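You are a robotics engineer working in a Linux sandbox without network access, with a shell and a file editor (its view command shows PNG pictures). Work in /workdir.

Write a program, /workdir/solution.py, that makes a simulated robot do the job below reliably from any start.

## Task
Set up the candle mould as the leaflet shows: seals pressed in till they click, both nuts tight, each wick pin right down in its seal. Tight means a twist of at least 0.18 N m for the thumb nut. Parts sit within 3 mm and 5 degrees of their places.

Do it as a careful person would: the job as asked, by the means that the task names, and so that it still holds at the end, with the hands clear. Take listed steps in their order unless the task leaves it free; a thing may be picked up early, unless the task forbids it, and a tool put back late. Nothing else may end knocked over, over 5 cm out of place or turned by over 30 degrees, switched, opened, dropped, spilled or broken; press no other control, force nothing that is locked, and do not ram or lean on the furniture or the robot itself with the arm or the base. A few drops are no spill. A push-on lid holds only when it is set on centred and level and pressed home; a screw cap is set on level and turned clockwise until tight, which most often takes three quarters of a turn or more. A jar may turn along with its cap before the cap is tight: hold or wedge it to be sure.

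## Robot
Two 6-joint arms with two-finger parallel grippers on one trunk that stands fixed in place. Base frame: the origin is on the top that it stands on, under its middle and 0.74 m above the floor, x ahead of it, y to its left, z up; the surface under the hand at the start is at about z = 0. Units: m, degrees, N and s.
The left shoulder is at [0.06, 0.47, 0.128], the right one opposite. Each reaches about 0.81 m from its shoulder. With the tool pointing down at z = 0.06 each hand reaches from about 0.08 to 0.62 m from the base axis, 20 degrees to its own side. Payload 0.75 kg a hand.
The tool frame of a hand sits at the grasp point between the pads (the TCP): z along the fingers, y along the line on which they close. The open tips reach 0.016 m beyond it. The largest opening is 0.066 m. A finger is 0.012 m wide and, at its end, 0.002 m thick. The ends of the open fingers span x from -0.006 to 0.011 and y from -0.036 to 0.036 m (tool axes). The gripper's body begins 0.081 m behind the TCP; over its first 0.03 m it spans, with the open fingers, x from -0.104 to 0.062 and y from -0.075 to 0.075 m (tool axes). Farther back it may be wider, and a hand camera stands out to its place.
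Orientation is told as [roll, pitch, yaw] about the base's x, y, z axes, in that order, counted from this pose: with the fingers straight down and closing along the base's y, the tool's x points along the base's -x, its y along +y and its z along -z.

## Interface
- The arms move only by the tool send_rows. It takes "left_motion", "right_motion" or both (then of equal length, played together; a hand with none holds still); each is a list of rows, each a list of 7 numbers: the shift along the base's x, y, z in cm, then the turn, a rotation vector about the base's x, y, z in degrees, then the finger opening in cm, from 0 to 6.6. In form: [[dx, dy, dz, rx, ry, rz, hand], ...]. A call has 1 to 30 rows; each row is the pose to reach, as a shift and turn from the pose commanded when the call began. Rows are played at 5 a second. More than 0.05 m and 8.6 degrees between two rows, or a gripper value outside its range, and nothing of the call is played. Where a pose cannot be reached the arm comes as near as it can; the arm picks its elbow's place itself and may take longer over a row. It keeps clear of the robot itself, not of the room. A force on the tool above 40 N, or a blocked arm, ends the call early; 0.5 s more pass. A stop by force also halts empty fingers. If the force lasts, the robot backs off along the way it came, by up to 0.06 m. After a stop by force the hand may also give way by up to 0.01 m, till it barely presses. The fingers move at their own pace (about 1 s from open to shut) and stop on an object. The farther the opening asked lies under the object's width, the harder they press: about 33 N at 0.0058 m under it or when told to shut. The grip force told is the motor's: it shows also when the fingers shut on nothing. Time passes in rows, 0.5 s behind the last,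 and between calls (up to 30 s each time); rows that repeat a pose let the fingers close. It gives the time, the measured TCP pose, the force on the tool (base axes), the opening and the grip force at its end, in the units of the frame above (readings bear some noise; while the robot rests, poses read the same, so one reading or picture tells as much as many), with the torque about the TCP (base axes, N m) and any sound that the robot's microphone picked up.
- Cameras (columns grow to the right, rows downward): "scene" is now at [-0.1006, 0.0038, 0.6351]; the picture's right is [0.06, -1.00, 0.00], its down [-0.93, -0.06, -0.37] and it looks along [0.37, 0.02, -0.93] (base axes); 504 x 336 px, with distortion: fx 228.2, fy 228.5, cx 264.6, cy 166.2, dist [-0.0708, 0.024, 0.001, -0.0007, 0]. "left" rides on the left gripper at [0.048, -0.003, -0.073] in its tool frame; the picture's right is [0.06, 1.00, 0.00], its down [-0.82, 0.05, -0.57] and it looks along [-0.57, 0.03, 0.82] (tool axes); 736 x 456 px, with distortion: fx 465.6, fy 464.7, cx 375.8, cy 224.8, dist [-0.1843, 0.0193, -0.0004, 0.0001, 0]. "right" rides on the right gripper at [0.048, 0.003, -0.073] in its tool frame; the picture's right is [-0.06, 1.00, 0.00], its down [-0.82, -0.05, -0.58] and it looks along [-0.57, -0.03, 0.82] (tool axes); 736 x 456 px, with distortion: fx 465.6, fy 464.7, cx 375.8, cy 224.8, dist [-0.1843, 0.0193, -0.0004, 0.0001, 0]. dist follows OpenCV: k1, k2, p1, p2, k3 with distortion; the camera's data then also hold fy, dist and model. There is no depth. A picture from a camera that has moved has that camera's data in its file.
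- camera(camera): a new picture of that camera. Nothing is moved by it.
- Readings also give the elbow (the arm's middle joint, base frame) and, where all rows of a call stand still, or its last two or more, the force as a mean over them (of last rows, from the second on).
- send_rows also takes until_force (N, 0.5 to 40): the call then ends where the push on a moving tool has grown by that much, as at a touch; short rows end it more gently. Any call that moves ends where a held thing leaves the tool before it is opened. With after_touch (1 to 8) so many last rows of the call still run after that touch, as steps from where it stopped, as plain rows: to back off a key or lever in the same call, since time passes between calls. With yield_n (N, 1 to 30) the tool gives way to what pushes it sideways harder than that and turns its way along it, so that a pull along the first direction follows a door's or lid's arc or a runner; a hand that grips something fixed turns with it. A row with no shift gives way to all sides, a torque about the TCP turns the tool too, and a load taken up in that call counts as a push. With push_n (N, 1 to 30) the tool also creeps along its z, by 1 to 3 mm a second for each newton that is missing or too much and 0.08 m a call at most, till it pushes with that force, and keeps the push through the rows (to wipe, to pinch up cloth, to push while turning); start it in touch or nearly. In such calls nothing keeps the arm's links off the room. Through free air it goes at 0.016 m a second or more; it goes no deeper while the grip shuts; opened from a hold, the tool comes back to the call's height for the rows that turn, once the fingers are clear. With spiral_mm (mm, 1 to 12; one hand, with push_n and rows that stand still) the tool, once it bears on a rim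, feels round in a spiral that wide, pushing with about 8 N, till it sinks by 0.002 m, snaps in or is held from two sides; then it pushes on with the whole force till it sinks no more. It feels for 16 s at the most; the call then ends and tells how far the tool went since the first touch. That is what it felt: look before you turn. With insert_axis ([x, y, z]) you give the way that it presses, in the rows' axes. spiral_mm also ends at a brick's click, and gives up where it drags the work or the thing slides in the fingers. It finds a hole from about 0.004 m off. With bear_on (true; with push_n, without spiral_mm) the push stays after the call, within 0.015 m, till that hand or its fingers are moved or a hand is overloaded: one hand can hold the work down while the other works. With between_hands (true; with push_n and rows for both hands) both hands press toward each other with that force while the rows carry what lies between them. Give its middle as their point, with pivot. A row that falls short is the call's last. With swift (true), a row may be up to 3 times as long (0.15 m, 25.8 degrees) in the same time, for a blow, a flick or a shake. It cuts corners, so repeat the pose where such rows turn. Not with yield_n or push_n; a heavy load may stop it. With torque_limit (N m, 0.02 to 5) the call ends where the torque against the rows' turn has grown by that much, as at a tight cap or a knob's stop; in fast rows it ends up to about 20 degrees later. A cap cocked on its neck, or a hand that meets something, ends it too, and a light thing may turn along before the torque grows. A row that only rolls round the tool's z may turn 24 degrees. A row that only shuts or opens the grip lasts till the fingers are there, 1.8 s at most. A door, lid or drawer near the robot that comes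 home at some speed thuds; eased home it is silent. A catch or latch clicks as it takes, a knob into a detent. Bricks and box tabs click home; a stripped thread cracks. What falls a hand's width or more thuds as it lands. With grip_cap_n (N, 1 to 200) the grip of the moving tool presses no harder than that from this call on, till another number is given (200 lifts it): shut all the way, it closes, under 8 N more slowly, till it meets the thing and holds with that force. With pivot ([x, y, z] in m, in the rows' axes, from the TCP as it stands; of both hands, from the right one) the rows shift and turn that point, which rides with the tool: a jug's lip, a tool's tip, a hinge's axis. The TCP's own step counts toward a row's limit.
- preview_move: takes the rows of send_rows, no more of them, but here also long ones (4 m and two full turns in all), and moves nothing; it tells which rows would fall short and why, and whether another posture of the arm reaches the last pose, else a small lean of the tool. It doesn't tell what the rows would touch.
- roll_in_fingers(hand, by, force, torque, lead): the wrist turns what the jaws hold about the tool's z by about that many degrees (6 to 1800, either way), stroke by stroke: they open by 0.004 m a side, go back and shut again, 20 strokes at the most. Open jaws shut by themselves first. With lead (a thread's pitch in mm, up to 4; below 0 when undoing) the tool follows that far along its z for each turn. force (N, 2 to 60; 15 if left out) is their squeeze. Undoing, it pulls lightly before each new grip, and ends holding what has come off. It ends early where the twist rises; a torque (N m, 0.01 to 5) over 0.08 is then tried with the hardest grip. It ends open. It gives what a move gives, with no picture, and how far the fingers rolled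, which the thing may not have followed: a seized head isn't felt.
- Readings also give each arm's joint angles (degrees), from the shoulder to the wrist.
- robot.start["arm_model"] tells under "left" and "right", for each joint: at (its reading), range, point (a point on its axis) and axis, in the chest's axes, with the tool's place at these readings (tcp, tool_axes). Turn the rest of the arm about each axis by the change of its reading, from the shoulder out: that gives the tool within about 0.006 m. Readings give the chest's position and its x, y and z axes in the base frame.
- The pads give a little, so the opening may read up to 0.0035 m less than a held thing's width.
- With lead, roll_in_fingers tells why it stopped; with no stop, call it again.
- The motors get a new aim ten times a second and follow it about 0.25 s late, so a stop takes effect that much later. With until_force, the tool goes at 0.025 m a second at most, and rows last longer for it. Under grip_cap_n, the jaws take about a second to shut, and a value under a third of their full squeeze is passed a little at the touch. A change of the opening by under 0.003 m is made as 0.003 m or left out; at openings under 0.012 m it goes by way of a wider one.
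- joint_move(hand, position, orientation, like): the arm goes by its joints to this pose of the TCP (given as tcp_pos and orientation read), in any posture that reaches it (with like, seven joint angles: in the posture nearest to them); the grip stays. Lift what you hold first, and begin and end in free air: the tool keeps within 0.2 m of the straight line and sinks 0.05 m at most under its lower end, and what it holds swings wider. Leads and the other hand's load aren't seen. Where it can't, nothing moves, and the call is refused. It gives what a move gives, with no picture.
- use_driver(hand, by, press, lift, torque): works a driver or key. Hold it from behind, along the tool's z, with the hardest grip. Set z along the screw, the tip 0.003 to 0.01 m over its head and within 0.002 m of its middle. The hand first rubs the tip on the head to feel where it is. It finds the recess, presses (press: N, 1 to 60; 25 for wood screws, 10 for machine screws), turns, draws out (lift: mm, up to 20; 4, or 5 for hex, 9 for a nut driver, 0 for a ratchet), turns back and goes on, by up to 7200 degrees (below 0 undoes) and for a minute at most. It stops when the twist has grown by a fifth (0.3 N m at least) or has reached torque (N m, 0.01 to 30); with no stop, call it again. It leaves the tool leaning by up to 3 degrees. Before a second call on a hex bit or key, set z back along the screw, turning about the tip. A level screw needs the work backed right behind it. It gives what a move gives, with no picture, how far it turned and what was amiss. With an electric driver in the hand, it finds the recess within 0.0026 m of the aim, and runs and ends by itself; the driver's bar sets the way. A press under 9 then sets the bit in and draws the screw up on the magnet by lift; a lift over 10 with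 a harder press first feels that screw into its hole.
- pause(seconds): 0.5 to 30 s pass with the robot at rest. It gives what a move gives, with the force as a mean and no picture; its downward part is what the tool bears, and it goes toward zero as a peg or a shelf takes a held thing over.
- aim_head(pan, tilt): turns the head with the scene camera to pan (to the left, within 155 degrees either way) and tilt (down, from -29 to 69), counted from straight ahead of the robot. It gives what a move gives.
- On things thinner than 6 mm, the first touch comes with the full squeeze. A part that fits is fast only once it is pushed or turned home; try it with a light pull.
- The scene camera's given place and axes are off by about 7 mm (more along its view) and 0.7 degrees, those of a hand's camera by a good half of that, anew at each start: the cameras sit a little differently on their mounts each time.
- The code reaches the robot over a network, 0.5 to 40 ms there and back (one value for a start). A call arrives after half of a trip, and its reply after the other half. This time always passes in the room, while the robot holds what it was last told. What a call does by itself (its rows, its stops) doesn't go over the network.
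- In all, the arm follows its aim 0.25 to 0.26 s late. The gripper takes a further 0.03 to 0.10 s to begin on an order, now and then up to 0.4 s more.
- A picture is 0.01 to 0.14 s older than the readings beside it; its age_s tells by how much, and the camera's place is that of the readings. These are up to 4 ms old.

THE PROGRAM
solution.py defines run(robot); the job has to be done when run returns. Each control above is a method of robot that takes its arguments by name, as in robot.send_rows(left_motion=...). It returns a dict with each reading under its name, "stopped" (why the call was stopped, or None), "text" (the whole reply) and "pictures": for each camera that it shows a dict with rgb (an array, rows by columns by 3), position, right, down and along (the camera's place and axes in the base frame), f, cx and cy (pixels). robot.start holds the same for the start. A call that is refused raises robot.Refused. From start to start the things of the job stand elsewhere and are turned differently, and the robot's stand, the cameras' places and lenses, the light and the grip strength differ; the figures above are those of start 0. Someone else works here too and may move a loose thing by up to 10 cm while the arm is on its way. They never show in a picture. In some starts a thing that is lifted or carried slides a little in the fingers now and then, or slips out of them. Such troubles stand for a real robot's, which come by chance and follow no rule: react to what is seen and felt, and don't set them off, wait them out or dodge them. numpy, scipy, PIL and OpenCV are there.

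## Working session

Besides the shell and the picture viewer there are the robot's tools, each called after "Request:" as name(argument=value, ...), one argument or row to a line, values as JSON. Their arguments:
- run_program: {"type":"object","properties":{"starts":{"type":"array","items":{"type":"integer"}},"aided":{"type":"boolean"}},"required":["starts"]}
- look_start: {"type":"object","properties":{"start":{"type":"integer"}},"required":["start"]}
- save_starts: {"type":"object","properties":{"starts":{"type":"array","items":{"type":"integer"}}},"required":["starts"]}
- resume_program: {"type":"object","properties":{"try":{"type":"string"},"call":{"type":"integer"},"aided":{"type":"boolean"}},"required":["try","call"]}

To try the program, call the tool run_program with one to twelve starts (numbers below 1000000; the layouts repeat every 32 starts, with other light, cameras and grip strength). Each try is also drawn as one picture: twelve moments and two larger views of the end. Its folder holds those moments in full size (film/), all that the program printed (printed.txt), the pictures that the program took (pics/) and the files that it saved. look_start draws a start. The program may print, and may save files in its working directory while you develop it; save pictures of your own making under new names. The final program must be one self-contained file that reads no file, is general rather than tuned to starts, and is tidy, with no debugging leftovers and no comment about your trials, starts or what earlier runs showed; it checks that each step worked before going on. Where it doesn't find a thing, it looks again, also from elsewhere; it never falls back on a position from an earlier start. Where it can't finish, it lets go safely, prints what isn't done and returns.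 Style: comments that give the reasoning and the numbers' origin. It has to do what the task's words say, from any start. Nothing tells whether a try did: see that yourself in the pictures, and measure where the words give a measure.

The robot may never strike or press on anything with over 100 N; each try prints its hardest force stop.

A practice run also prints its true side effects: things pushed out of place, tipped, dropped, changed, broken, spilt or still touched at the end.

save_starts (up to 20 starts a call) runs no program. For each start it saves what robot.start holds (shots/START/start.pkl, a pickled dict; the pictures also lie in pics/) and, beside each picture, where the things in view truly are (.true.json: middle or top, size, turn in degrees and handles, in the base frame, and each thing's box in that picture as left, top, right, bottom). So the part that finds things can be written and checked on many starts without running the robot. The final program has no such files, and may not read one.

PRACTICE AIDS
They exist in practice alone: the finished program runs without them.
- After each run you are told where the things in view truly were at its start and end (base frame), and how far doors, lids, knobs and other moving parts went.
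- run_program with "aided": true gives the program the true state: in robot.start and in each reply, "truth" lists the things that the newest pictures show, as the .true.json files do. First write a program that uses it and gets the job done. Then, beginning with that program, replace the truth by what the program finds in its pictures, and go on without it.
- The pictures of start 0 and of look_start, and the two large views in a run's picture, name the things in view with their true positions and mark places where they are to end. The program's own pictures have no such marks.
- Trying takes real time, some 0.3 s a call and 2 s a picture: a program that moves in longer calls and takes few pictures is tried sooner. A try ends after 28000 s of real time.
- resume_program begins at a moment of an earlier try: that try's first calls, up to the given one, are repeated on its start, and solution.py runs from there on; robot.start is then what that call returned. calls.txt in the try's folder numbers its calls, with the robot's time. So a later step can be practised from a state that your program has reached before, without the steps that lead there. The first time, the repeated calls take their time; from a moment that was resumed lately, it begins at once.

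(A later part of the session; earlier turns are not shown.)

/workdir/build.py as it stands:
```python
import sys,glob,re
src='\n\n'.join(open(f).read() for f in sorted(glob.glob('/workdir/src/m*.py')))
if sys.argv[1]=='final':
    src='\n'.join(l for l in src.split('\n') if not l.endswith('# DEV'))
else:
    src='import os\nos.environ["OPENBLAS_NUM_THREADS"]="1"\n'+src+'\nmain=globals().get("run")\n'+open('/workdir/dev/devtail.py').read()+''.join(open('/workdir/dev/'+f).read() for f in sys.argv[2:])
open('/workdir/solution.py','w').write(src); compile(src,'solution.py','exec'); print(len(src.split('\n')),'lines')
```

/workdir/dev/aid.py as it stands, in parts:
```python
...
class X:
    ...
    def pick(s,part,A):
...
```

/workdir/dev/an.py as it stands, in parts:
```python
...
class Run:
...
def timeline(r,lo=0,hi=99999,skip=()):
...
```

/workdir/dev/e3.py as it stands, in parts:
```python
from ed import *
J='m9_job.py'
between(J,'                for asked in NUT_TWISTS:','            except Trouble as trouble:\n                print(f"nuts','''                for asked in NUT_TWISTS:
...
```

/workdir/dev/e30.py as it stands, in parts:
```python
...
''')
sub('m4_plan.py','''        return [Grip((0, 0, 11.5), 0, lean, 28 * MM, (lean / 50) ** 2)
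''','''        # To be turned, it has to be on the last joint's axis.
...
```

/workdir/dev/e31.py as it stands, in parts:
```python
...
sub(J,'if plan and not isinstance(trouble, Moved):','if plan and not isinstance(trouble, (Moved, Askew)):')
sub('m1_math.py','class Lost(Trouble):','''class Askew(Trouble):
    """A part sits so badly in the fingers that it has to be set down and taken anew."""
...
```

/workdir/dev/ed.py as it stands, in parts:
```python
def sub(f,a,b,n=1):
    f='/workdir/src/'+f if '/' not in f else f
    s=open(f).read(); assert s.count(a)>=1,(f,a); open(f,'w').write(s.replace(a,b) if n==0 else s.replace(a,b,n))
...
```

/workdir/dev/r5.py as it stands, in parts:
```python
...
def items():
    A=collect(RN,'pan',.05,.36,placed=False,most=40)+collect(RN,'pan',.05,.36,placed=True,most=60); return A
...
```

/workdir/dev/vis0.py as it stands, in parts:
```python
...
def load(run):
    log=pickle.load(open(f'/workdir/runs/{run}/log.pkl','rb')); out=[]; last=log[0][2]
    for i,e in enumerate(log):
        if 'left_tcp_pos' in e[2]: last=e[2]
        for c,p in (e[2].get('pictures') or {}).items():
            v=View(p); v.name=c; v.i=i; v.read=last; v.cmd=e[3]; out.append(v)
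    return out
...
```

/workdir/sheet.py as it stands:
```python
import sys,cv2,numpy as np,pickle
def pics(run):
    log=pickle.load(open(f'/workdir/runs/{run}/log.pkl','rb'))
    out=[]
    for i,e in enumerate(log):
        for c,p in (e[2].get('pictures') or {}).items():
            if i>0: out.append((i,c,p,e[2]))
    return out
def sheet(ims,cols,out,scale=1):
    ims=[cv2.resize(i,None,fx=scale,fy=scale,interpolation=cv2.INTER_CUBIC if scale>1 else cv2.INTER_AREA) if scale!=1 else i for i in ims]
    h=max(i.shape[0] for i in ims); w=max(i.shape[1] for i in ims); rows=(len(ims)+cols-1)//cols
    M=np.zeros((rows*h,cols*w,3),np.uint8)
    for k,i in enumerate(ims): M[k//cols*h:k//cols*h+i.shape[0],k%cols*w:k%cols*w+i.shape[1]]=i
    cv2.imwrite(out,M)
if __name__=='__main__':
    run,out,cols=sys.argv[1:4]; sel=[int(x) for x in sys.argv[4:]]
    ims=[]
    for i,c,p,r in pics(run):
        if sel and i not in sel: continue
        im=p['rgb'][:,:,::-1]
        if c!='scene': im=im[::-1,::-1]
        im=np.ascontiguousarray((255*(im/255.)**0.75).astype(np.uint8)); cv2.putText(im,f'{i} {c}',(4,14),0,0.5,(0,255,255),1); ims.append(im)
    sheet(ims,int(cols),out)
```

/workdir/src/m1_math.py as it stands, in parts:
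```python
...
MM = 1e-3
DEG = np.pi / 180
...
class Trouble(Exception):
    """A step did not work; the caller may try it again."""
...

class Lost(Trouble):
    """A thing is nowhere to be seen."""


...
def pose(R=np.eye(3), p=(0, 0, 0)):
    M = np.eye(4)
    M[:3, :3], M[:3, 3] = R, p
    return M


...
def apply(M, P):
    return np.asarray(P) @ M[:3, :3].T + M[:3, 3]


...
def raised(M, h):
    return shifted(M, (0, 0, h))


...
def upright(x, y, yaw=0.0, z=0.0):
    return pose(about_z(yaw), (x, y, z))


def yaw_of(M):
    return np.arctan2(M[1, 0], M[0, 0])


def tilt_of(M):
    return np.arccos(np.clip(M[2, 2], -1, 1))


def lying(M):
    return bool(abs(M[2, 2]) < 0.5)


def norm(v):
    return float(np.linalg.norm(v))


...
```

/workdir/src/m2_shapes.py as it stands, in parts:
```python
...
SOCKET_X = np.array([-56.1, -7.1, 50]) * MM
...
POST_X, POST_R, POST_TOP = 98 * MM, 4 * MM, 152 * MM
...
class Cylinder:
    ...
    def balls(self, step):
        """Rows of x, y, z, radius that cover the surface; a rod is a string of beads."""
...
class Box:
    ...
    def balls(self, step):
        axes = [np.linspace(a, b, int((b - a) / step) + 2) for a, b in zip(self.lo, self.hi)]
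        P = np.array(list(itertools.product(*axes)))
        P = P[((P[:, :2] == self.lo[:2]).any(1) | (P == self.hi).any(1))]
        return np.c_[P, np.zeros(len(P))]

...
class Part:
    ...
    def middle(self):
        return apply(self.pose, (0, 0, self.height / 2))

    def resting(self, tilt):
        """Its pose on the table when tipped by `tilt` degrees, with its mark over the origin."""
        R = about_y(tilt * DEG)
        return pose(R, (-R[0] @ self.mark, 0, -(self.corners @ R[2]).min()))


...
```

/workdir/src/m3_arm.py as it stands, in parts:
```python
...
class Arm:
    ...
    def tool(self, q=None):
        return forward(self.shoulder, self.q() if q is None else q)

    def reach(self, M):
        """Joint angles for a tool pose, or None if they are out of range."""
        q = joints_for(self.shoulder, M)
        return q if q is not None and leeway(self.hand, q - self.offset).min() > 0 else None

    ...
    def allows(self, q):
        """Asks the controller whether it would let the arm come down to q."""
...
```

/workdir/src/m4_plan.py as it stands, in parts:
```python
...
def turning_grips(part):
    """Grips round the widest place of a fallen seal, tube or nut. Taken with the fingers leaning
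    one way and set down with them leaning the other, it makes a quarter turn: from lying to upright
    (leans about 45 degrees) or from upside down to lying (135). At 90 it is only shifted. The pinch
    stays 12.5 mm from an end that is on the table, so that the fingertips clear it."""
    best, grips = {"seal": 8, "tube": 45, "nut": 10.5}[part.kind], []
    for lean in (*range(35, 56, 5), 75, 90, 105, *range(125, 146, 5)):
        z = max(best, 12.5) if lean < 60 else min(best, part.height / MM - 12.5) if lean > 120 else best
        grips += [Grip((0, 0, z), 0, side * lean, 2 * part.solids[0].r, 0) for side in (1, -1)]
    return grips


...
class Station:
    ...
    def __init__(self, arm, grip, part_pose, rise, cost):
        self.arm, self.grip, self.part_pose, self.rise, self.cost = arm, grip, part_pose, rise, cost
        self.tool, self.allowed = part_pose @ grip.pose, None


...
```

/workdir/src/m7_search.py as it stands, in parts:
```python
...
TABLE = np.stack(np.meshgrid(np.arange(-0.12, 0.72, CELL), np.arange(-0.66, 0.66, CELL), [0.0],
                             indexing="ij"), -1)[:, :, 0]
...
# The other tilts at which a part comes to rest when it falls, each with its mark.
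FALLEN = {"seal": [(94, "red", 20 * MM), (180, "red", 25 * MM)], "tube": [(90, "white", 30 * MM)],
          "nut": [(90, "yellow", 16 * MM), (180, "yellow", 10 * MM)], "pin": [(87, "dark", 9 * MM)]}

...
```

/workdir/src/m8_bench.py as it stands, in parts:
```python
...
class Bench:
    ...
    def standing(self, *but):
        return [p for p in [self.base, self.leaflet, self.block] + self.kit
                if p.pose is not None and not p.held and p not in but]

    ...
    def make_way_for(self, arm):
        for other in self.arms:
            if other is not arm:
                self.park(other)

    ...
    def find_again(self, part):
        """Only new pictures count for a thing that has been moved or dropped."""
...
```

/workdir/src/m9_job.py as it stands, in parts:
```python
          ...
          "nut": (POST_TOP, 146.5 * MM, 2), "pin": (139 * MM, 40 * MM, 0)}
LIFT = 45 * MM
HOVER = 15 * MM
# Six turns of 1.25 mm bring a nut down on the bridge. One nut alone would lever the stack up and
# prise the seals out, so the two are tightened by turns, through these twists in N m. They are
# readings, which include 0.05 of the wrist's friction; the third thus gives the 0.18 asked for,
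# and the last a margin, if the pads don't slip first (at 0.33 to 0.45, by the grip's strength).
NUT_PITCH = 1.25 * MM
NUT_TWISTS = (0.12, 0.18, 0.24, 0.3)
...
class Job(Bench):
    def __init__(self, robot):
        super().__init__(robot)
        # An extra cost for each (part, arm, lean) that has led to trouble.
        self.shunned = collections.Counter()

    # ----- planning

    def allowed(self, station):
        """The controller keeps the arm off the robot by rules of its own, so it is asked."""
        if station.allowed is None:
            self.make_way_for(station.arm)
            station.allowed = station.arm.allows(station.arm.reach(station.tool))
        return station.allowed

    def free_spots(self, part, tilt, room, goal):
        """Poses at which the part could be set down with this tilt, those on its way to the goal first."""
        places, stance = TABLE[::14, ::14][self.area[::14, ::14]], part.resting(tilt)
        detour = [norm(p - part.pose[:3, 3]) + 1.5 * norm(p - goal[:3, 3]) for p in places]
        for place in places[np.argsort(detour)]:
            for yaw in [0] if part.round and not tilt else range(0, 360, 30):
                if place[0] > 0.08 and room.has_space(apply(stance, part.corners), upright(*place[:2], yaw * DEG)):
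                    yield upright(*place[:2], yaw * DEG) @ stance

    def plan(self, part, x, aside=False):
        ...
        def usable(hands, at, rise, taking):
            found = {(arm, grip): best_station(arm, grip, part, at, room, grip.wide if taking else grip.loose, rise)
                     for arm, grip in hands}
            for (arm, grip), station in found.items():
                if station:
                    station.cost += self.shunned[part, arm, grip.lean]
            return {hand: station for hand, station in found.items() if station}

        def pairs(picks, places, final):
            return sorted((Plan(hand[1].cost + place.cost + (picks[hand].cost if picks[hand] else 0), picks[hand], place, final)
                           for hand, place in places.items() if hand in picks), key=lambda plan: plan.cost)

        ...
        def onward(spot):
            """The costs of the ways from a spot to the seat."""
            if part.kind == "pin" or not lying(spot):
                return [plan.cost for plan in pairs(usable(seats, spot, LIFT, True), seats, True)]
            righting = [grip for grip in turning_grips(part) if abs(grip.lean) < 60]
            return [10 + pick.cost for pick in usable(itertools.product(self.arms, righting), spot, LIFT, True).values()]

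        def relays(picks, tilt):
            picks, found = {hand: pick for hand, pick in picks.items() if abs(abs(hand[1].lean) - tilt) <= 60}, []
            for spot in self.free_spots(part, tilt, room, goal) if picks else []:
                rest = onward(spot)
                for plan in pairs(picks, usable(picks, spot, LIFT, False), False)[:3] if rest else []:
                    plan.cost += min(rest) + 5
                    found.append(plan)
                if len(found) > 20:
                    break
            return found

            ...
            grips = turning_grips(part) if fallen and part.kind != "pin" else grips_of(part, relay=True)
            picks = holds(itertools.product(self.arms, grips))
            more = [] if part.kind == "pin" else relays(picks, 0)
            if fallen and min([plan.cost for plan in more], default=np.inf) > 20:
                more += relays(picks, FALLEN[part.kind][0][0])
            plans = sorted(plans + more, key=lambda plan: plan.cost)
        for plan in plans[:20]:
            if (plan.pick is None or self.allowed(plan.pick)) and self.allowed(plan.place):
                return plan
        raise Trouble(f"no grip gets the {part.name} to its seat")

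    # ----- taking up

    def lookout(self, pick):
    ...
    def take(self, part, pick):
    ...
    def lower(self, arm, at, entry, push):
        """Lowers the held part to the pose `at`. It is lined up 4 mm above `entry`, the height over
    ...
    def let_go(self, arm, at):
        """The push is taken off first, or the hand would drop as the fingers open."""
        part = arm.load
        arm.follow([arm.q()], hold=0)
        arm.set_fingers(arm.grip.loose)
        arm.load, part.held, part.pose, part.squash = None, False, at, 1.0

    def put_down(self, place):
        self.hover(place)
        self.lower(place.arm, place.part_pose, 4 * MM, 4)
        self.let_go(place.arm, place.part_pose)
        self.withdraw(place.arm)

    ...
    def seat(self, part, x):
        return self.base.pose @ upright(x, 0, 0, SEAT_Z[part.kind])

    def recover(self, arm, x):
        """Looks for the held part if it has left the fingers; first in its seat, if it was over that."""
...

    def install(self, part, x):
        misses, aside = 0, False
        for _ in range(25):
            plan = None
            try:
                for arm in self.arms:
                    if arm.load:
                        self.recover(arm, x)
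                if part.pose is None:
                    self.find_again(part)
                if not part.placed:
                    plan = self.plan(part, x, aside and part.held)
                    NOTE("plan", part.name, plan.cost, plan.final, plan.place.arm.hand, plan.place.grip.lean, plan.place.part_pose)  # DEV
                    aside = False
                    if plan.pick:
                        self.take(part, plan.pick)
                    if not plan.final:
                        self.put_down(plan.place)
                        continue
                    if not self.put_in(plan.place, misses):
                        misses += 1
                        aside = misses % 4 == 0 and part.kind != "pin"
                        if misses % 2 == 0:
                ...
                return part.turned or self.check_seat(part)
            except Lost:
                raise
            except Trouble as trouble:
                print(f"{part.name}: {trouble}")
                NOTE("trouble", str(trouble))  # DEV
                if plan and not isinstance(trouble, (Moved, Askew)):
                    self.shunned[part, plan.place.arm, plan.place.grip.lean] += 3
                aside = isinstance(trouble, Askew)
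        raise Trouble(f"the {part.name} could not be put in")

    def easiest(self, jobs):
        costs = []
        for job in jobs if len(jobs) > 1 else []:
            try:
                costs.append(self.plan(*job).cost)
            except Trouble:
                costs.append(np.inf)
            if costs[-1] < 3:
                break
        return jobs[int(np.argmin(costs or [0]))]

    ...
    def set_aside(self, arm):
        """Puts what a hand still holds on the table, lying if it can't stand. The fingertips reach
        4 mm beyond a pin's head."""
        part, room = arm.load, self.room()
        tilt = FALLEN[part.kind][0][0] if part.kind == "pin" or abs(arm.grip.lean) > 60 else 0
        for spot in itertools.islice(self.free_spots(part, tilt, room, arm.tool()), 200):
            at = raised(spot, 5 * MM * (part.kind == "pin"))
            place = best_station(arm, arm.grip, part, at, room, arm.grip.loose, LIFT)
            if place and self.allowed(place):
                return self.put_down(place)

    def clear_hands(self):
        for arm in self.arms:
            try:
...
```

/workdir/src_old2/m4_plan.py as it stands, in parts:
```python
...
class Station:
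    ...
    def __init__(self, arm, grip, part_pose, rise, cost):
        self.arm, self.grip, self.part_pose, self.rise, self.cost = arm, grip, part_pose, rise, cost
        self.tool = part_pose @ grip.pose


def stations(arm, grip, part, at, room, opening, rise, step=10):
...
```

```bash
cd /workdir/dev; cat > ng.py <<'EOF'
# reproduce 'no grip' cases
from an import *
import time
def state(r,i):
    class R: start={}
    job=Job(R); job.allowed=lambda s:True
    f=[n for n in r.notes if n[1]=='find' and n[0]<=i and not n[2]][-1]
    for name,at in f[4]: next(p for p in [job.base,job.leaflet,job.block]+job.kit if p.name==name and p.pose is None).pose=at
    cal=[n for n in r.notes if n[1]=='calibration'][-1]
    for a,(o,s,m) in zip(job.arms,cal[3]): a.offset,a.shoulder,a.mount=o,s,m
    x,y=job.base.pose[:2,3]; job.area=(np.abs(TABLE[..., 0] - x) < 0.36) & (np.abs(TABLE[..., 1] - y) < 0.53); job.neighbours=[Box((-200, 300), (-800, -515), (0, 110)).balls(0.02) + (x, y, 0, 0)]
    return job,f[0]
if __name__=='__main__':
  for name in sys.argv[1:]:
    r=Run(name); last=None
    for n in r.notes:
        if n[1]=='trouble' and 'no grip' in n[2] and n[2]!=last:
            last=n[2]; i=n[0]; job,j=state(r,i)
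            prev=[e[0] for e in r.log[j+1:i+1]]
            print(name,i,n[2],'since find',j,collections.Counter(prev))
            for p in job.standing(): print('    ',p.name,(apply(p.pose,p.mark)*1000).round(0),'tilt %.0f'%(tilt_of(p.pose)/DEG),'head %.0f'%(np.arctan2(p.pose[1,2],p.pose[0,2])/DEG) if lying(p.pose) else 'yaw %.0f'%(yaw_of(p.pose)/DEG))
EOF
python3 ng.py 038_start1 038_start3 038_start6 038_start10 038_start20 2>&1 | grep -v '^     ' ; cat lib.py | head -30
```

```text
038_start1 90 no grip gets the small seal to its seat since find 74 Counter({'send_rows': 11, 'preview_move': 3, 'camera': 2})
038_start1 250 no grip gets the pin to its seat since find 250 Counter()
038_start3 296 no grip gets the pin to its seat since find 296 Counter()
038_start3 346 no grip gets the large seal to its seat since find 318 Counter({'send_rows': 16, 'preview_move': 9, 'camera': 3})
038_start6 274 no grip gets the nut to its seat since find 254 Counter({'send_rows': 14, 'camera': 3, 'preview_move': 3})
038_start6 300 no grip gets the pin to its seat since find 254 Counter({'preview_move': 28, 'send_rows': 15, 'camera': 3})
038_start10 148 no grip gets the medium tube to its seat since find 144 Counter({'preview_move': 4})
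038_start20 172 no grip gets the medium tube to its seat since find 172 Counter()
038_start20 308 no grip gets the pin to its seat since find 303 Counter({'preview_move': 4, 'pause': 1})
038_start20 488 no grip gets the nut to its seat since find 303 Counter({'preview_move': 98, 'send_rows': 42, 'pause': 27, 'camera': 18})
import glob,sys,json,pickle
sys.path.insert(0,'/workdir')
for f in sorted(glob.glob('/workdir/src/m*.py')): exec(compile(open(f).read(),f,'exec'))
np.set_printoptions(linewidth=200,suppress=True,precision=2)
from sheet import sheet
```

```bash
cd /workdir/dev; python3 ng.py 038_start1 038_start10 038_start20 2>&1 | head -90; python3 an.py 038_start1 70 92 settle
```

```text
038_start1 90 no grip gets the small seal to its seat since find 74 Counter({'send_rows': 11, 'preview_move': 3, 'camera': 2})
     base [311. -28.  76.] tilt 0 yaw -90
     leaflet [607. -30. 133.] tilt 30 yaw -91
     block [440. 241.  19.] tilt 0 yaw -90
     small seal [216. 178.  17.] tilt 94 head 151
     medium seal [261. 215.  13.] tilt 0 yaw -0
     large seal [471.  79.  13.] tilt 0 yaw -0
     small tube [205. -80.  37.] tilt 0 yaw -0
     medium tube [424. 370.  37.] tilt 0 yaw 0
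     large tube [249. 380.  38.] tilt 0 yaw -0
     pan [ 100. -235.   11.] tilt 0 yaw 21
     bridge [ 307. -360.    8.] tilt 0 yaw -104
     nut [421. -82.   8.] tilt 0 yaw -0
     nut [ 505. -326.    8.] tilt 0 yaw 0
     pin [440. 242. 128.] tilt 0 yaw 0
     pin [440. 286. 128.] tilt 0 yaw -0
     pin [440. 196. 128.] tilt 0 yaw -0
038_start1 250 no grip gets the pin to its seat since find 250 Counter()
     base [311. -28.  76.] tilt 0 yaw -90
     leaflet [607. -30. 133.] tilt 30 yaw -91
     block [440. 241.  19.] tilt 0 yaw -90
     small seal [800. 800.  14.] tilt 0 yaw 0
     medium seal [261. 215.  13.] tilt 0 yaw -0
     large seal [471.  79.  13.] tilt 0 yaw -0
     small tube [205. -80.  37.] tilt 0 yaw -0
     medium tube [405.   5.  38.] tilt 0 yaw 54
     large tube [249. 380.  38.] tilt 0 yaw -0
     pan [ 100. -235.   11.] tilt 0 yaw 21
     bridge [ 307. -360.    8.] tilt 0 yaw -104
     nut [ 300. -205.    8.] tilt 0 yaw 48
     nut [ 505. -326.    8.] tilt 0 yaw 0
     pin [406. 164.   8.] tilt 87 head 99
     pin [440. 286. 128.] tilt 0 yaw -0
     pin [440. 196. 128.] tilt 0 yaw -0
038_start10 148 no grip gets the medium tube to its seat since find 144 Counter({'preview_move': 4})
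     base [302. -32.  76.] tilt 0 yaw -91
     leaflet [570. -73. 133.] tilt 30 yaw -90
     block [436. 235.  19.] tilt 0 yaw 89
     small seal [195.   5.  14.] tilt 0 yaw 54
     medium seal [170. 320.  13.] tilt 0 yaw -0
     large seal [106. -26.  13.] tilt 0 yaw -0
     small tube [324. 201.  38.] tilt 0 yaw -0
     medium tube [212. 219.  20.] tilt 90 head -125
     large tube [390. 339.  37.] tilt 0 yaw 0
     pan [  96. -215.   11.] tilt 0 yaw 111
     bridge [ 350. -299.    8.] tilt 0 yaw -83
     nut [ 448. -213.    8.] tilt 0 yaw -0
     nut [ 420. -307.    8.] tilt 0 yaw -0
     pin [436. 280. 128.] tilt 0 yaw -0
     pin [436. 236. 128.] tilt 0 yaw 0
     pin [435. 190. 128.] tilt 0 yaw 0
038_start20 172 no grip gets the medium tube to its seat since find 172 Counter()
     base [309. -28.  76.] tilt 0 yaw -90
     leaflet [572. -15. 133.] tilt 30 yaw -86
     block [439. 240.  19.] tilt 0 yaw -90
     small seal [405.  40.  14.] tilt 0 yaw 60
     medium seal [241. 360.  13.] tilt 0 yaw -0
     large seal [285. 198.  13.] tilt 0 yaw -0
     small tube [ 184. -102.   37.] tilt 0 yaw -0
     medium tube [246. 225.  20.] tilt 90 head 45
     large tube [131. 264.  38.] tilt 0 yaw 0
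     pan [ 177. -273.   11.] tilt 0 yaw 103
     bridge [ 319. -295.    8.] tilt 0 yaw -66
     nut [400. -58.   8.] tilt 0 yaw -0
     nut [ 416. -315.    8.] tilt 0 yaw 0
     pin [439. 241. 128.] tilt 0 yaw -0
     pin [439. 285. 128.] tilt 0 yaw -0
     pin [439. 195. 128.] tilt 0 yaw -0
038_start20 308 no grip gets the pin to its seat since find 303 Counter({'preview_move': 4, 'pause': 1})
     base [309. -28.  76.] tilt 0 yaw -90
     leaflet [572. -15. 133.] tilt 30 yaw -86
     block [439. 240.  19.] tilt 0 yaw -90
     small seal [405.  40.  14.] tilt 0 yaw 60
     medium seal [241. 360.  13.] tilt 0 yaw -0
     large seal [285. 198.  13.] tilt 0 yaw -0
     small tube [ 184. -102.   37.] tilt 0 yaw -0
     medium tube [800. 800.  38.] tilt 0 yaw 0
     large tube [131. 264.  38.] tilt 0 yaw 0
     pan [ 177. -273.   11.] tilt 0 yaw 103
     bridge [ 319. -295.    8.] tilt 0 yaw -66
     nut [ 416. -315.    8.] tilt 0 yaw 0
     pin [327. 304.   8.] tilt 87 head 25
     pin [439. 285. 128.] tilt 0 yaw -0
     pin [439. 195. 128.] tilt 0 yaw -0
038_start20 488 no grip gets the nut to its seat since find 303 Counter({'preview_move': 98, 'send_rows': 42, 'pause': 27, 'camera': 18})
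     base [309. -28.  76.] tilt 0 yaw -90
     leaflet [572. -15. 133.] tilt 30 yaw -86
     block [439. 240.  19.] tilt 0 yaw -90
     small seal [405.  40.  14.] tilt 0 yaw 60
     medium seal [241. 360.  13.] tilt 0 yaw -0
74 181s find missing [] hints []
== 76 181s plan small seal cost 18.3 False left -75 [0.22 0.13 0.02]
78 190s measure small seal flip 0 sup 0.88 n 86 moved (0.5 -0.2 -1.9|0.0 0.0 -0.5) err [-0.6 -0.7 -1.9] tilt 94.0/93
81 196s grip small seal short 5.4 F 33
84 202s grasp sup 0.48 n 61 (0.1 -0.9 -0.0|0.1 0.3 0.5) err [-0.8  0.3 -1.4] tilt 93.5/93
84 202s grasp sup 0.47 n 62 (0.2 -0.9 0.1|0.1 0.8 0.3) err [-0.8  0.3 -1.4] tilt 92.9/93
86 207s stage 0 (-0.6 0.9 -2.0|0.1 0.1 -0.4) [2.9, -2.7, 8.8] 
90 212s trouble no grip gets the small seal to its seat
91 212s trouble no grip gets the small seal to its seat
92 212s trouble no grip gets the small seal to its seat
```

```bash
cd /workdir/dev; python3 - <<'EOF'
from an import *
r=Run('038_start20')
print([ (i,e[0]) for i,e in enumerate(r.log) if 268<=i<=282])
timeline(r,240,280,['settle'])
r=Run('038_start3')
print([ (i,e[0]) for i,e in enumerate(r.log) if 464<=i<=482])
timeline(r,440,480,['settle'])
r=Run('038_start1'); timeline(r,270,305,['settle'])
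EOF
```

```text
[(268, 'send_rows'), (269, 'send_rows'), (270, 'send_rows'), (271, 'send_rows'), (272, 'camera'), (273, 'camera'), (274, 'pause'), (275, 'send_rows'), (276, 'preview_move'), (277, 'preview_move'), (278, 'send_rows'), (279, 'send_rows'), (280, 'camera'), (281, 'send_rows'), (282, 'send_rows')]
== 242 546s plan nut cost 13.7 False left -45 [ 0.41 -0.07  0.  ]
244 551s measure nut flip 0 sup 0.87 n 74 moved (-1.6 1.6 -0.6|-0.0 0.0 -0.6) err [ 0.7  1.  -0.6] tilt 90.0/90
249 560s grip nut short 1.7 F 28
253 569s grasp sup 0.80 n 57 (-0.2 -0.5 -0.2|0.2 -0.2 0.2) err [0.7 0.1 0.1] tilt 0.3/0
253 569s grasp sup 0.81 n 54 (-0.2 -0.5 -0.3|0.4 -0.4 0.4) err [0.8 0.2 0.2] tilt 0.6/0
258 579s stage 0 (-1.1 0.2 0.3|-0.0 -0.2 -0.4) [3.8, -2.3, 10.7] 
== 264 588s plan nut cost 7.3 True right 0 [ 0.31 -0.13  0.15]
266 592s measure nut flip 0 sup 0.87 n 74 moved (-2.0 -0.2 -0.4|0.0 -0.0 -0.0) err [-0.8 -0.8 -0.4] tilt 0.0/0
269 597s grip nut short 1.6 F 28
272 602s grasp sup 0.92 n 53 (0.2 0.5 -0.2|0.1 -0.0 -0.0) err [-1.2 -0.3 -0.5] tilt 0.7/1
272 602s grasp sup 0.93 n 50 (0.2 0.5 -0.2|0.1 0.0 -0.0) err [-1.2 -0.3 -0.5] tilt 0.8/1
== 277 614s plan pin cost 0.9 True left -60 [ 0.31 -0.02  0.04]
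280 621s measure pin flip 0 sup 0.85 n 33 moved (-0.9 -0.4 1.5|0.0 -0.0 -0.0) err [-1.1 -1.3  1. ] tilt 0.0/1
[(464, 'send_rows'), (465, 'send_rows'), (466, 'send_rows'), (467, 'send_rows'), (468, 'camera'), (469, 'camera')]
== 440 881s plan nut cost 7.9 False right -45 [ 0.44 -0.28  0.  ]
442 888s measure nut flip 0 sup 0.84 n 75 moved (-3.6 2.0 -0.3|-0.0 0.0 -0.8) err [-0.9  1.1 -0.4] tilt 90.0/90
445 894s grip nut short 1.7 F 32
449 902s grasp sup 0.71 n 53 (0.6 -0.4 0.3|-0.1 -0.2 -0.0) err [-0.9 -1.1 -0.3] tilt 0.3/0
449 902s grasp sup 0.71 n 53 (0.6 -0.4 0.3|-0.1 -0.3 -0.0) err [-0.9 -1.1 -0.4] tilt 0.5/0
451 907s stage 0 (-0.2 0.2 0.3|0.3 -0.0 -0.1) [-3.4, 1.4, 9.7] 
== 456 911s plan nut cost 1.3 True right 0 [ 0.31 -0.13  0.15]
459 917s measure nut flip 0 sup 0.88 n 74 moved (0.3 0.7 -0.1|-0.0 -0.0 -0.0) err [-1.1 -0.2 -0.1] tilt 0.0/0
465 927s grip nut short 1.8 F 34
468 932s grasp sup 0.91 n 53 (0.4 0.1 -0.4|0.1 -0.0 -0.0) err [-0.6 -1.1 -0. ] tilt 0.5/0
468 932s grasp sup 0.90 n 52 (0.4 0.1 -0.5|0.1 0.1 -0.0) err [-0.6 -1.1  0. ] tilt 0.6/0
273 522s find missing [] hints []
== 275 522s plan large seal cost 9.8 True left -50 [ 0.31 -0.08  0.01]
278 538s measure large seal flip 0 sup 0.71 n 112 moved (0.8 -0.4 -1.2|-0.0 -0.0 0.4) err [-111.9  196.     9.8] tilt 94.0/0
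284 549s grip large seal short 6.7 F 31
288 562s grasp sup 0.60 n 83 (-2.4 2.2 -0.1|-0.9 0.4 -0.8) err [-161.8 -153.8   30.4] tilt 1.4/0
288 562s grasp sup 0.65 n 84 (-2.9 2.4 -1.4|-1.0 5.5 -0.7) err [-161.8 -153.5   30.9] tilt 5.5/0
291 569s grasp sup 0.62 n 84 (-0.4 -0.1 0.6|-0.5 0.7 -0.5) err [-276.8  -72.8   41.1] tilt 1.1/0
291 569s grasp sup 0.68 n 84 (-0.7 -0.2 0.3|-1.1 2.7 -1.1) err [-276.8  -72.8   41.1] tilt 3.2/0
295 577s trouble the left arm was stopped
== 297 579s plan large seal cost 5.1 True left -50 [ 0.31 -0.08  0.01]
301 588s grasp sup 0.65 n 85 (0.3 -0.2 -0.4|-0.7 0.5 -1.1) err [-158.2 -157.4   36.7] tilt 1.3/0
301 588s grasp sup 0.69 n 84 (0.2 -0.3 -1.0|-0.9 1.9 -1.3) err [-158.2 -157.3   36.9] tilt 2.4/0
305 595s grasp sup 0.68 n 83 (-0.5 -0.1 0.5|-0.2 0.7 -0.3) err [-278.2  -73.9   43.3] tilt 0.7/0
305 595s grasp sup 0.70 n 85 (-0.6 -0.2 0.4|-0.5 1.6 -0.8) err [-278.3  -73.9   43.2] tilt 1.8/0
```

```bash
cd /workdir; cp -r src src_old9; cd dev; cat ed.py; python3 - <<'EOF'
from ed import *
sub('m1_math.py','''class Lost(Trouble):
    """A thing is nowhere to be seen."""
''','''class NoGrip(Trouble):
    """No way has been found to get a part to its seat."""


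class Lost(Trouble):
    """A thing is nowhere to be seen, or out of all reach."""
''')
sub('m7_search.py','''FALLEN = {"seal": [(94, "red", 20 * MM), (180, "red", 25 * MM)], "tube": [(90, "white", 30 * MM)],
          "nut": [(90, "yellow", 16 * MM), (180, "yellow", 10 * MM)], "pin": [(87, "dark", 9 * MM)]}''',
'''FALLEN = {"seal": [(94, "red", 20 * MM), (109, "red", 20 * MM), (180, "red", 25 * MM)],
          "tube": [(90, "white", 30 * MM)],
          "nut": [(90, "yellow", 16 * MM), (180, "yellow", 10 * MM)],
          "pin": [(87, "dark", 9 * MM)]}''')
sub('m4_plan.py','''    for lean in (*range(35, 56, 5), 75, 90, 105, *range(125, 146, 5)):
        z = max(best, 12.5) if lean < 60 else''','''    for lean in (*range(35, 61, 5), 75, 90, 105, *range(125, 146, 5)):
        z = max(best, 12.5) if lean <= 60 else''')
sub('m9_job.py','if abs(grip.lean) < 60]','if abs(grip.lean) <= 60]')
sub('m9_job.py','''        """Poses at which the part could be set down with this tilt, those on its way to the goal first."""
        places, stance = TABLE[::14, ::14][self.area[::14, ::14]], part.resting(tilt)
''','''        """Poses at which the part could be set down with this tilt, those on its way to the goal first.
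        A fallen part is left room for the leaning hand."""
        places, stance = TABLE[::14, ::14][self.area[::14, ::14]], part.resting(tilt)
        for other in self.standing(part):
            if tilt_of(other.pose) > 45 * DEG:
                places = places[np.linalg.norm(places - other.middle(), axis=1) > ELBOW_ROOM]
''')
sub('m9_job.py','''LIFT = 45 * MM
HOVER = 15 * MM
''','''LIFT = 45 * MM
HOVER = 15 * MM
# A part is set down on the table by aiming this high and pressing; the soft joints give the rest.
LANDING = 2 * MM
# How far to the side a leaning gripper reaches from its fingertips.
ELBOW_ROOM = 0.16
''')
sub('m9_job.py','pairs(picks, usable(picks, spot, LIFT, False), False)[:3]','pairs(picks, usable(picks, raised(spot, LANDING), LIFT, False), False)[:3]')
sub('m9_job.py','''                return plan
        raise Trouble(f"no grip gets the {part.name} to its seat")
''','''                return plan
        for plan in plans[:20]:
            self.shunned[part, plan.place.arm, plan.place.grip.lean] += 3
        raise NoGrip(f"no grip gets the {part.name} to its seat")
''')
sub('m9_job.py','''        self.lower(place.arm, place.part_pose, 4 * MM, 4)
        self.let_go(place.arm, place.part_pose)
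''','''        self.lower(place.arm, place.part_pose, 4 * MM, 4)
        self.let_go(place.arm, raised(place.part_pose, -apply(place.part_pose, place.arm.load.corners)[:, 2].min()))
''')
sub('m9_job.py','at = raised(spot, 5 * MM * (part.kind == "pin"))','at = raised(spot, LANDING + 4 * MM * (part.kind == "pin"))')
sub('m9_job.py','''    def install(self, part, x):
        misses, aside = 0, False
        for _ in range(25):
            plan = None
            try:
                for arm in self.arms:
                    if arm.load:
                        self.recover(arm, x)
                if part.pose is None:
                    self.find_again(part)
''','''    def make_room_for(self, part):
        """Shifts the nearest loose neighbour of a part that no grip gets at."""
        near = [p for p in self.kit if p is not part and not p.placed and p.kind != "pin"]
        for distance, other in sorted(((norm(p.middle() - part.middle()), p) for p in near), key=lambda item: item[0]):
            if distance < ELBOW_ROOM:
                try:
                    plan = self.plan(other, SOCKET_X[other.size] if other.r else POST_X * (other.kind == "nut"), True)
                except NoGrip:
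                    continue
                self.take(other, plan.pick)
                return self.put_down(plan.place)
        raise Lost(f"the {part.name} can't be got at")

    def install(self, part, x):
        misses, baffled, aside = 0, 0, False
        for _ in range(30):
            plan = None
            try:
                for arm in self.arms:
                    if arm.load:
                        self.recover(arm, x)
                    if arm.load and (arm.load is not part or baffled > 2):
                        baffled = 0
                        self.set_aside(arm)
                if part.pose is None:
                    self.find_again(part)
                if baffled > 2:
                    baffled = 0
                    self.make_room_for(part)
''')
sub('m9_job.py','''                aside = isinstance(trouble, Askew)
''','''                aside = isinstance(trouble, Askew)
                baffled += isinstance(trouble, NoGrip)
''')
sub('m9_job.py','''            except Trouble:
                costs.append(np.inf)''','''            except NoGrip:
                costs.append(np.inf)''')
sub('m9_job.py','''                return self.put_down(place)

    def clear_hands''','''                return self.put_down(place)
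        raise Trouble(f"there is no place to put the {part.name} down")

    def clear_hands''')
EOF
grep -n "def easiest" -A14 ../src/m9_job.py
```

```text
def sub(f,a,b,n=1):
    f='/workdir/src/'+f if '/' not in f else f
    s=open(f).read(); assert s.count(a)>=1,(f,a); open(f,'w').write(s.replace(a,b) if n==0 else s.replace(a,b,n))
def between(f,a,b,new):
    """replaces from the start of a up to (not including) b"""
    f='/workdir/src/'+f if '/' not in f else f
    s=open(f).read(); i=s.index(a); j=len(s) if b is None else s.index(b,i+1); open(f,'w').write(s[:i]+new+s[j:])
607:    def easiest(self, jobs):
608-        costs = []
609-        for job in jobs if len(jobs) > 1 else []:
610-            try:
611-                costs.append(self.plan(*job).cost)
612-            except NoGrip:
613-                costs.append(np.inf)
614-            if costs[-1] < 3:
615-                break
616-        return jobs[int(np.argmin(costs or [0]))]
617-
618-    def step(self, kind):
619-        """One step of the leaflet. Within it, whatever is easiest goes first, which also makes
620-        room for the rest."""
621-        while True:
```

```bash
cd /workdir/dev; python3 - <<'EOF'
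from ed import *
sub('m9_job.py','''            except NoGrip:
                costs.append(np.inf)''','''            except Trouble:
                costs.append(np.inf)''')
sub('m9_job.py','''                if part.pose is None:
                    self.find_again(part)
                if baffled''','''                for missing in [p for p in self.kit if p.pose is None]:
                    self.find_again(missing)
                if baffled''')
EOF
cat > ng2.py <<'EOF'
from ng import *
for name,i,kind,size in [('038_start1',250,'pin',None),('038_start10',148,'tube',1),('038_start20',172,'tube',1),('038_start20',308,'pin',None),('038_start3',296,'pin',None)]:
    r=Run(name); job,j=state(r,i)
    for p in job.kit:
        if p.pose is None: p.pose=upright(.8,.8)
    part=next(p for p in job.kit if p.kind==kind and p.size==size and lying(p.pose)); x=SOCKET_X[1]
    def take(p,pick): print('   take',p.name,pick.arm.hand,pick.grip.lean); job.cur=p
    def put(place): job.cur.pose=raised(place.part_pose,-LANDING); print('   put',job.cur.pose[:3,3])
    job.take,job.put_down=take,put
    print(name,part.name,part.middle()); t=time.time()
    for k in range(8):
        try:
            p=job.plan(part,x); print('   plan',p.place.arm.hand,p.place.grip.lean,p.cost,p.final)
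            if p.final: break
            part.pose=raised(p.place.part_pose,-LANDING)
        except NoGrip:
            try: job.make_room_for(part)
            except Lost as e: print('  ',e); break
    print('   %.0fs'%(time.time()-t))
EOF
python3 ng2.py
```

```text
038_start1 pin [0.41 0.11 0.  ]
   take large seal left 10
   put [0.2 0.  0. ]
   take medium tube right 20
   put [ 0.41 -0.1   0.  ]
   the pin can't be got at
   9s
038_start10 medium tube [0.21 0.22 0.02]
   plan left -30 1.1000939697196292 True
   0s
038_start20 medium tube [0.25 0.23 0.02]
   take large seal left 10
   put [ 0.2  -0.03  0.  ]
   plan left -30 0.8863063401000519 True
   6s
038_start20 pin [0.28 0.28 0.  ]
   plan left -65 0.9536953822826064 True
   0s
038_start3 pin [0.04 0.16 0.  ]
   the pin can't be got at
   0s
```

```bash
cd /workdir/dev; python3 - <<'EOF'
from ed import *
sub('m9_job.py','''        for plan in plans[:20]:
            self.shunned[part, plan.place.arm, plan.place.grip.lean] += 3
''','')
sub('m4_plan.py','''        self.tool, self.allowed = part_pose @ grip.pose, None
''','''        self.tool = part_pose @ grip.pose
        self.key = (arm, *self.tool.round(3).flat)
''')
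sub('m9_job.py','''        if station.allowed is None:
            self.make_way_for(station.arm)
            station.allowed = station.arm.allows(station.arm.reach(station.tool))
        return station.allowed
''','''        if station.key not in self.verdicts:
            self.make_way_for(station.arm)
            self.verdicts[station.key] = station.arm.allows(station.arm.reach(station.tool))
        return self.verdicts[station.key]
''')
sub('m9_job.py','''        self.shunned = collections.Counter()
''','''        self.shunned = collections.Counter()
        self.verdicts = {}
''')
sub('m9_job.py','for hand, station in found.items() if station}','for hand, station in found.items() if station and self.verdicts.get(station.key, True)}')
sub('m9_job.py','''                places = places[np.linalg.norm(places - other.middle(), axis=1) > ELBOW_ROOM]''','''                places = places[np.linalg.norm(places - apply(other.pose, other.mark), axis=1) > ELBOW_ROOM]''')
sub('m9_job.py','''        near = [p for p in self.kit if p is not part and not p.placed and p.kind != "pin"]
        for distance, other in sorted(((norm(p.middle() - part.middle()), p) for p in near), key=lambda item: item[0]):
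            if distance < ELBOW_ROOM:
''','''        distances = {p: norm(p.middle() - apply(part.pose, part.mark)) for p in self.kit
                     if p is not part and not p.placed and p.kind != "pin"}
        for other in sorted(distances, key=distances.get):
            if distances[other] < ELBOW_ROOM:
''')
EOF
python3 ng2.py; grep -n "allowed" ../src/*.py; cd ..; python3 build.py dev
```

```text
038_start1 pin [0.41 0.11 0.  ]
   take large seal left 10
   put [0.2 0.  0. ]
   take medium seal left 0
   put [0.23 0.18 0.  ]
   the pin can't be got at
   10s
038_start10 medium tube [0.21 0.22 0.02]
   plan left -30 1.1000939697196292 True
   1s
038_start20 medium tube [0.25 0.23 0.02]
   take large seal left 10
   put [ 0.2  -0.03  0.  ]
   plan left -30 0.8863063401000519 True
   6s
038_start20 pin [0.28 0.28 0.  ]
   plan left -65 0.9536953822826064 True
   0s
038_start3 pin [0.04 0.16 0.  ]
   the pin can't be got at
   0s
../src/m9_job.py:104:    def allowed(self, station):
../src/m9_job.py:178:            if (plan.pick is None or self.allowed(plan.pick)) and self.allowed(plan.place):
../src/m9_job.py:488:        station = next((s for s in options[:6] if self.allowed(s)), None)
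../src/m9_job.py:640:            if place and self.allowed(place):
2448 lines
```

```bash
cd /workdir/dev; python3 - <<'EOF'
from ed import *
sub('m9_job.py','''                    aside = False
                    if plan.pick:''','''                    aside, baffled = False, 0
                    if plan.pick:''')
EOF
cd ..; python3 build.py dev; python3 -m pyflakes solution.py 2>&1 | head; df -h /workdir | tail -1; du -sh runs
```

```text
2448 lines
python3.13: No module named pyflakes
/dev/vda        252G  4.1G   78G   5% /
2.4G	runs
```

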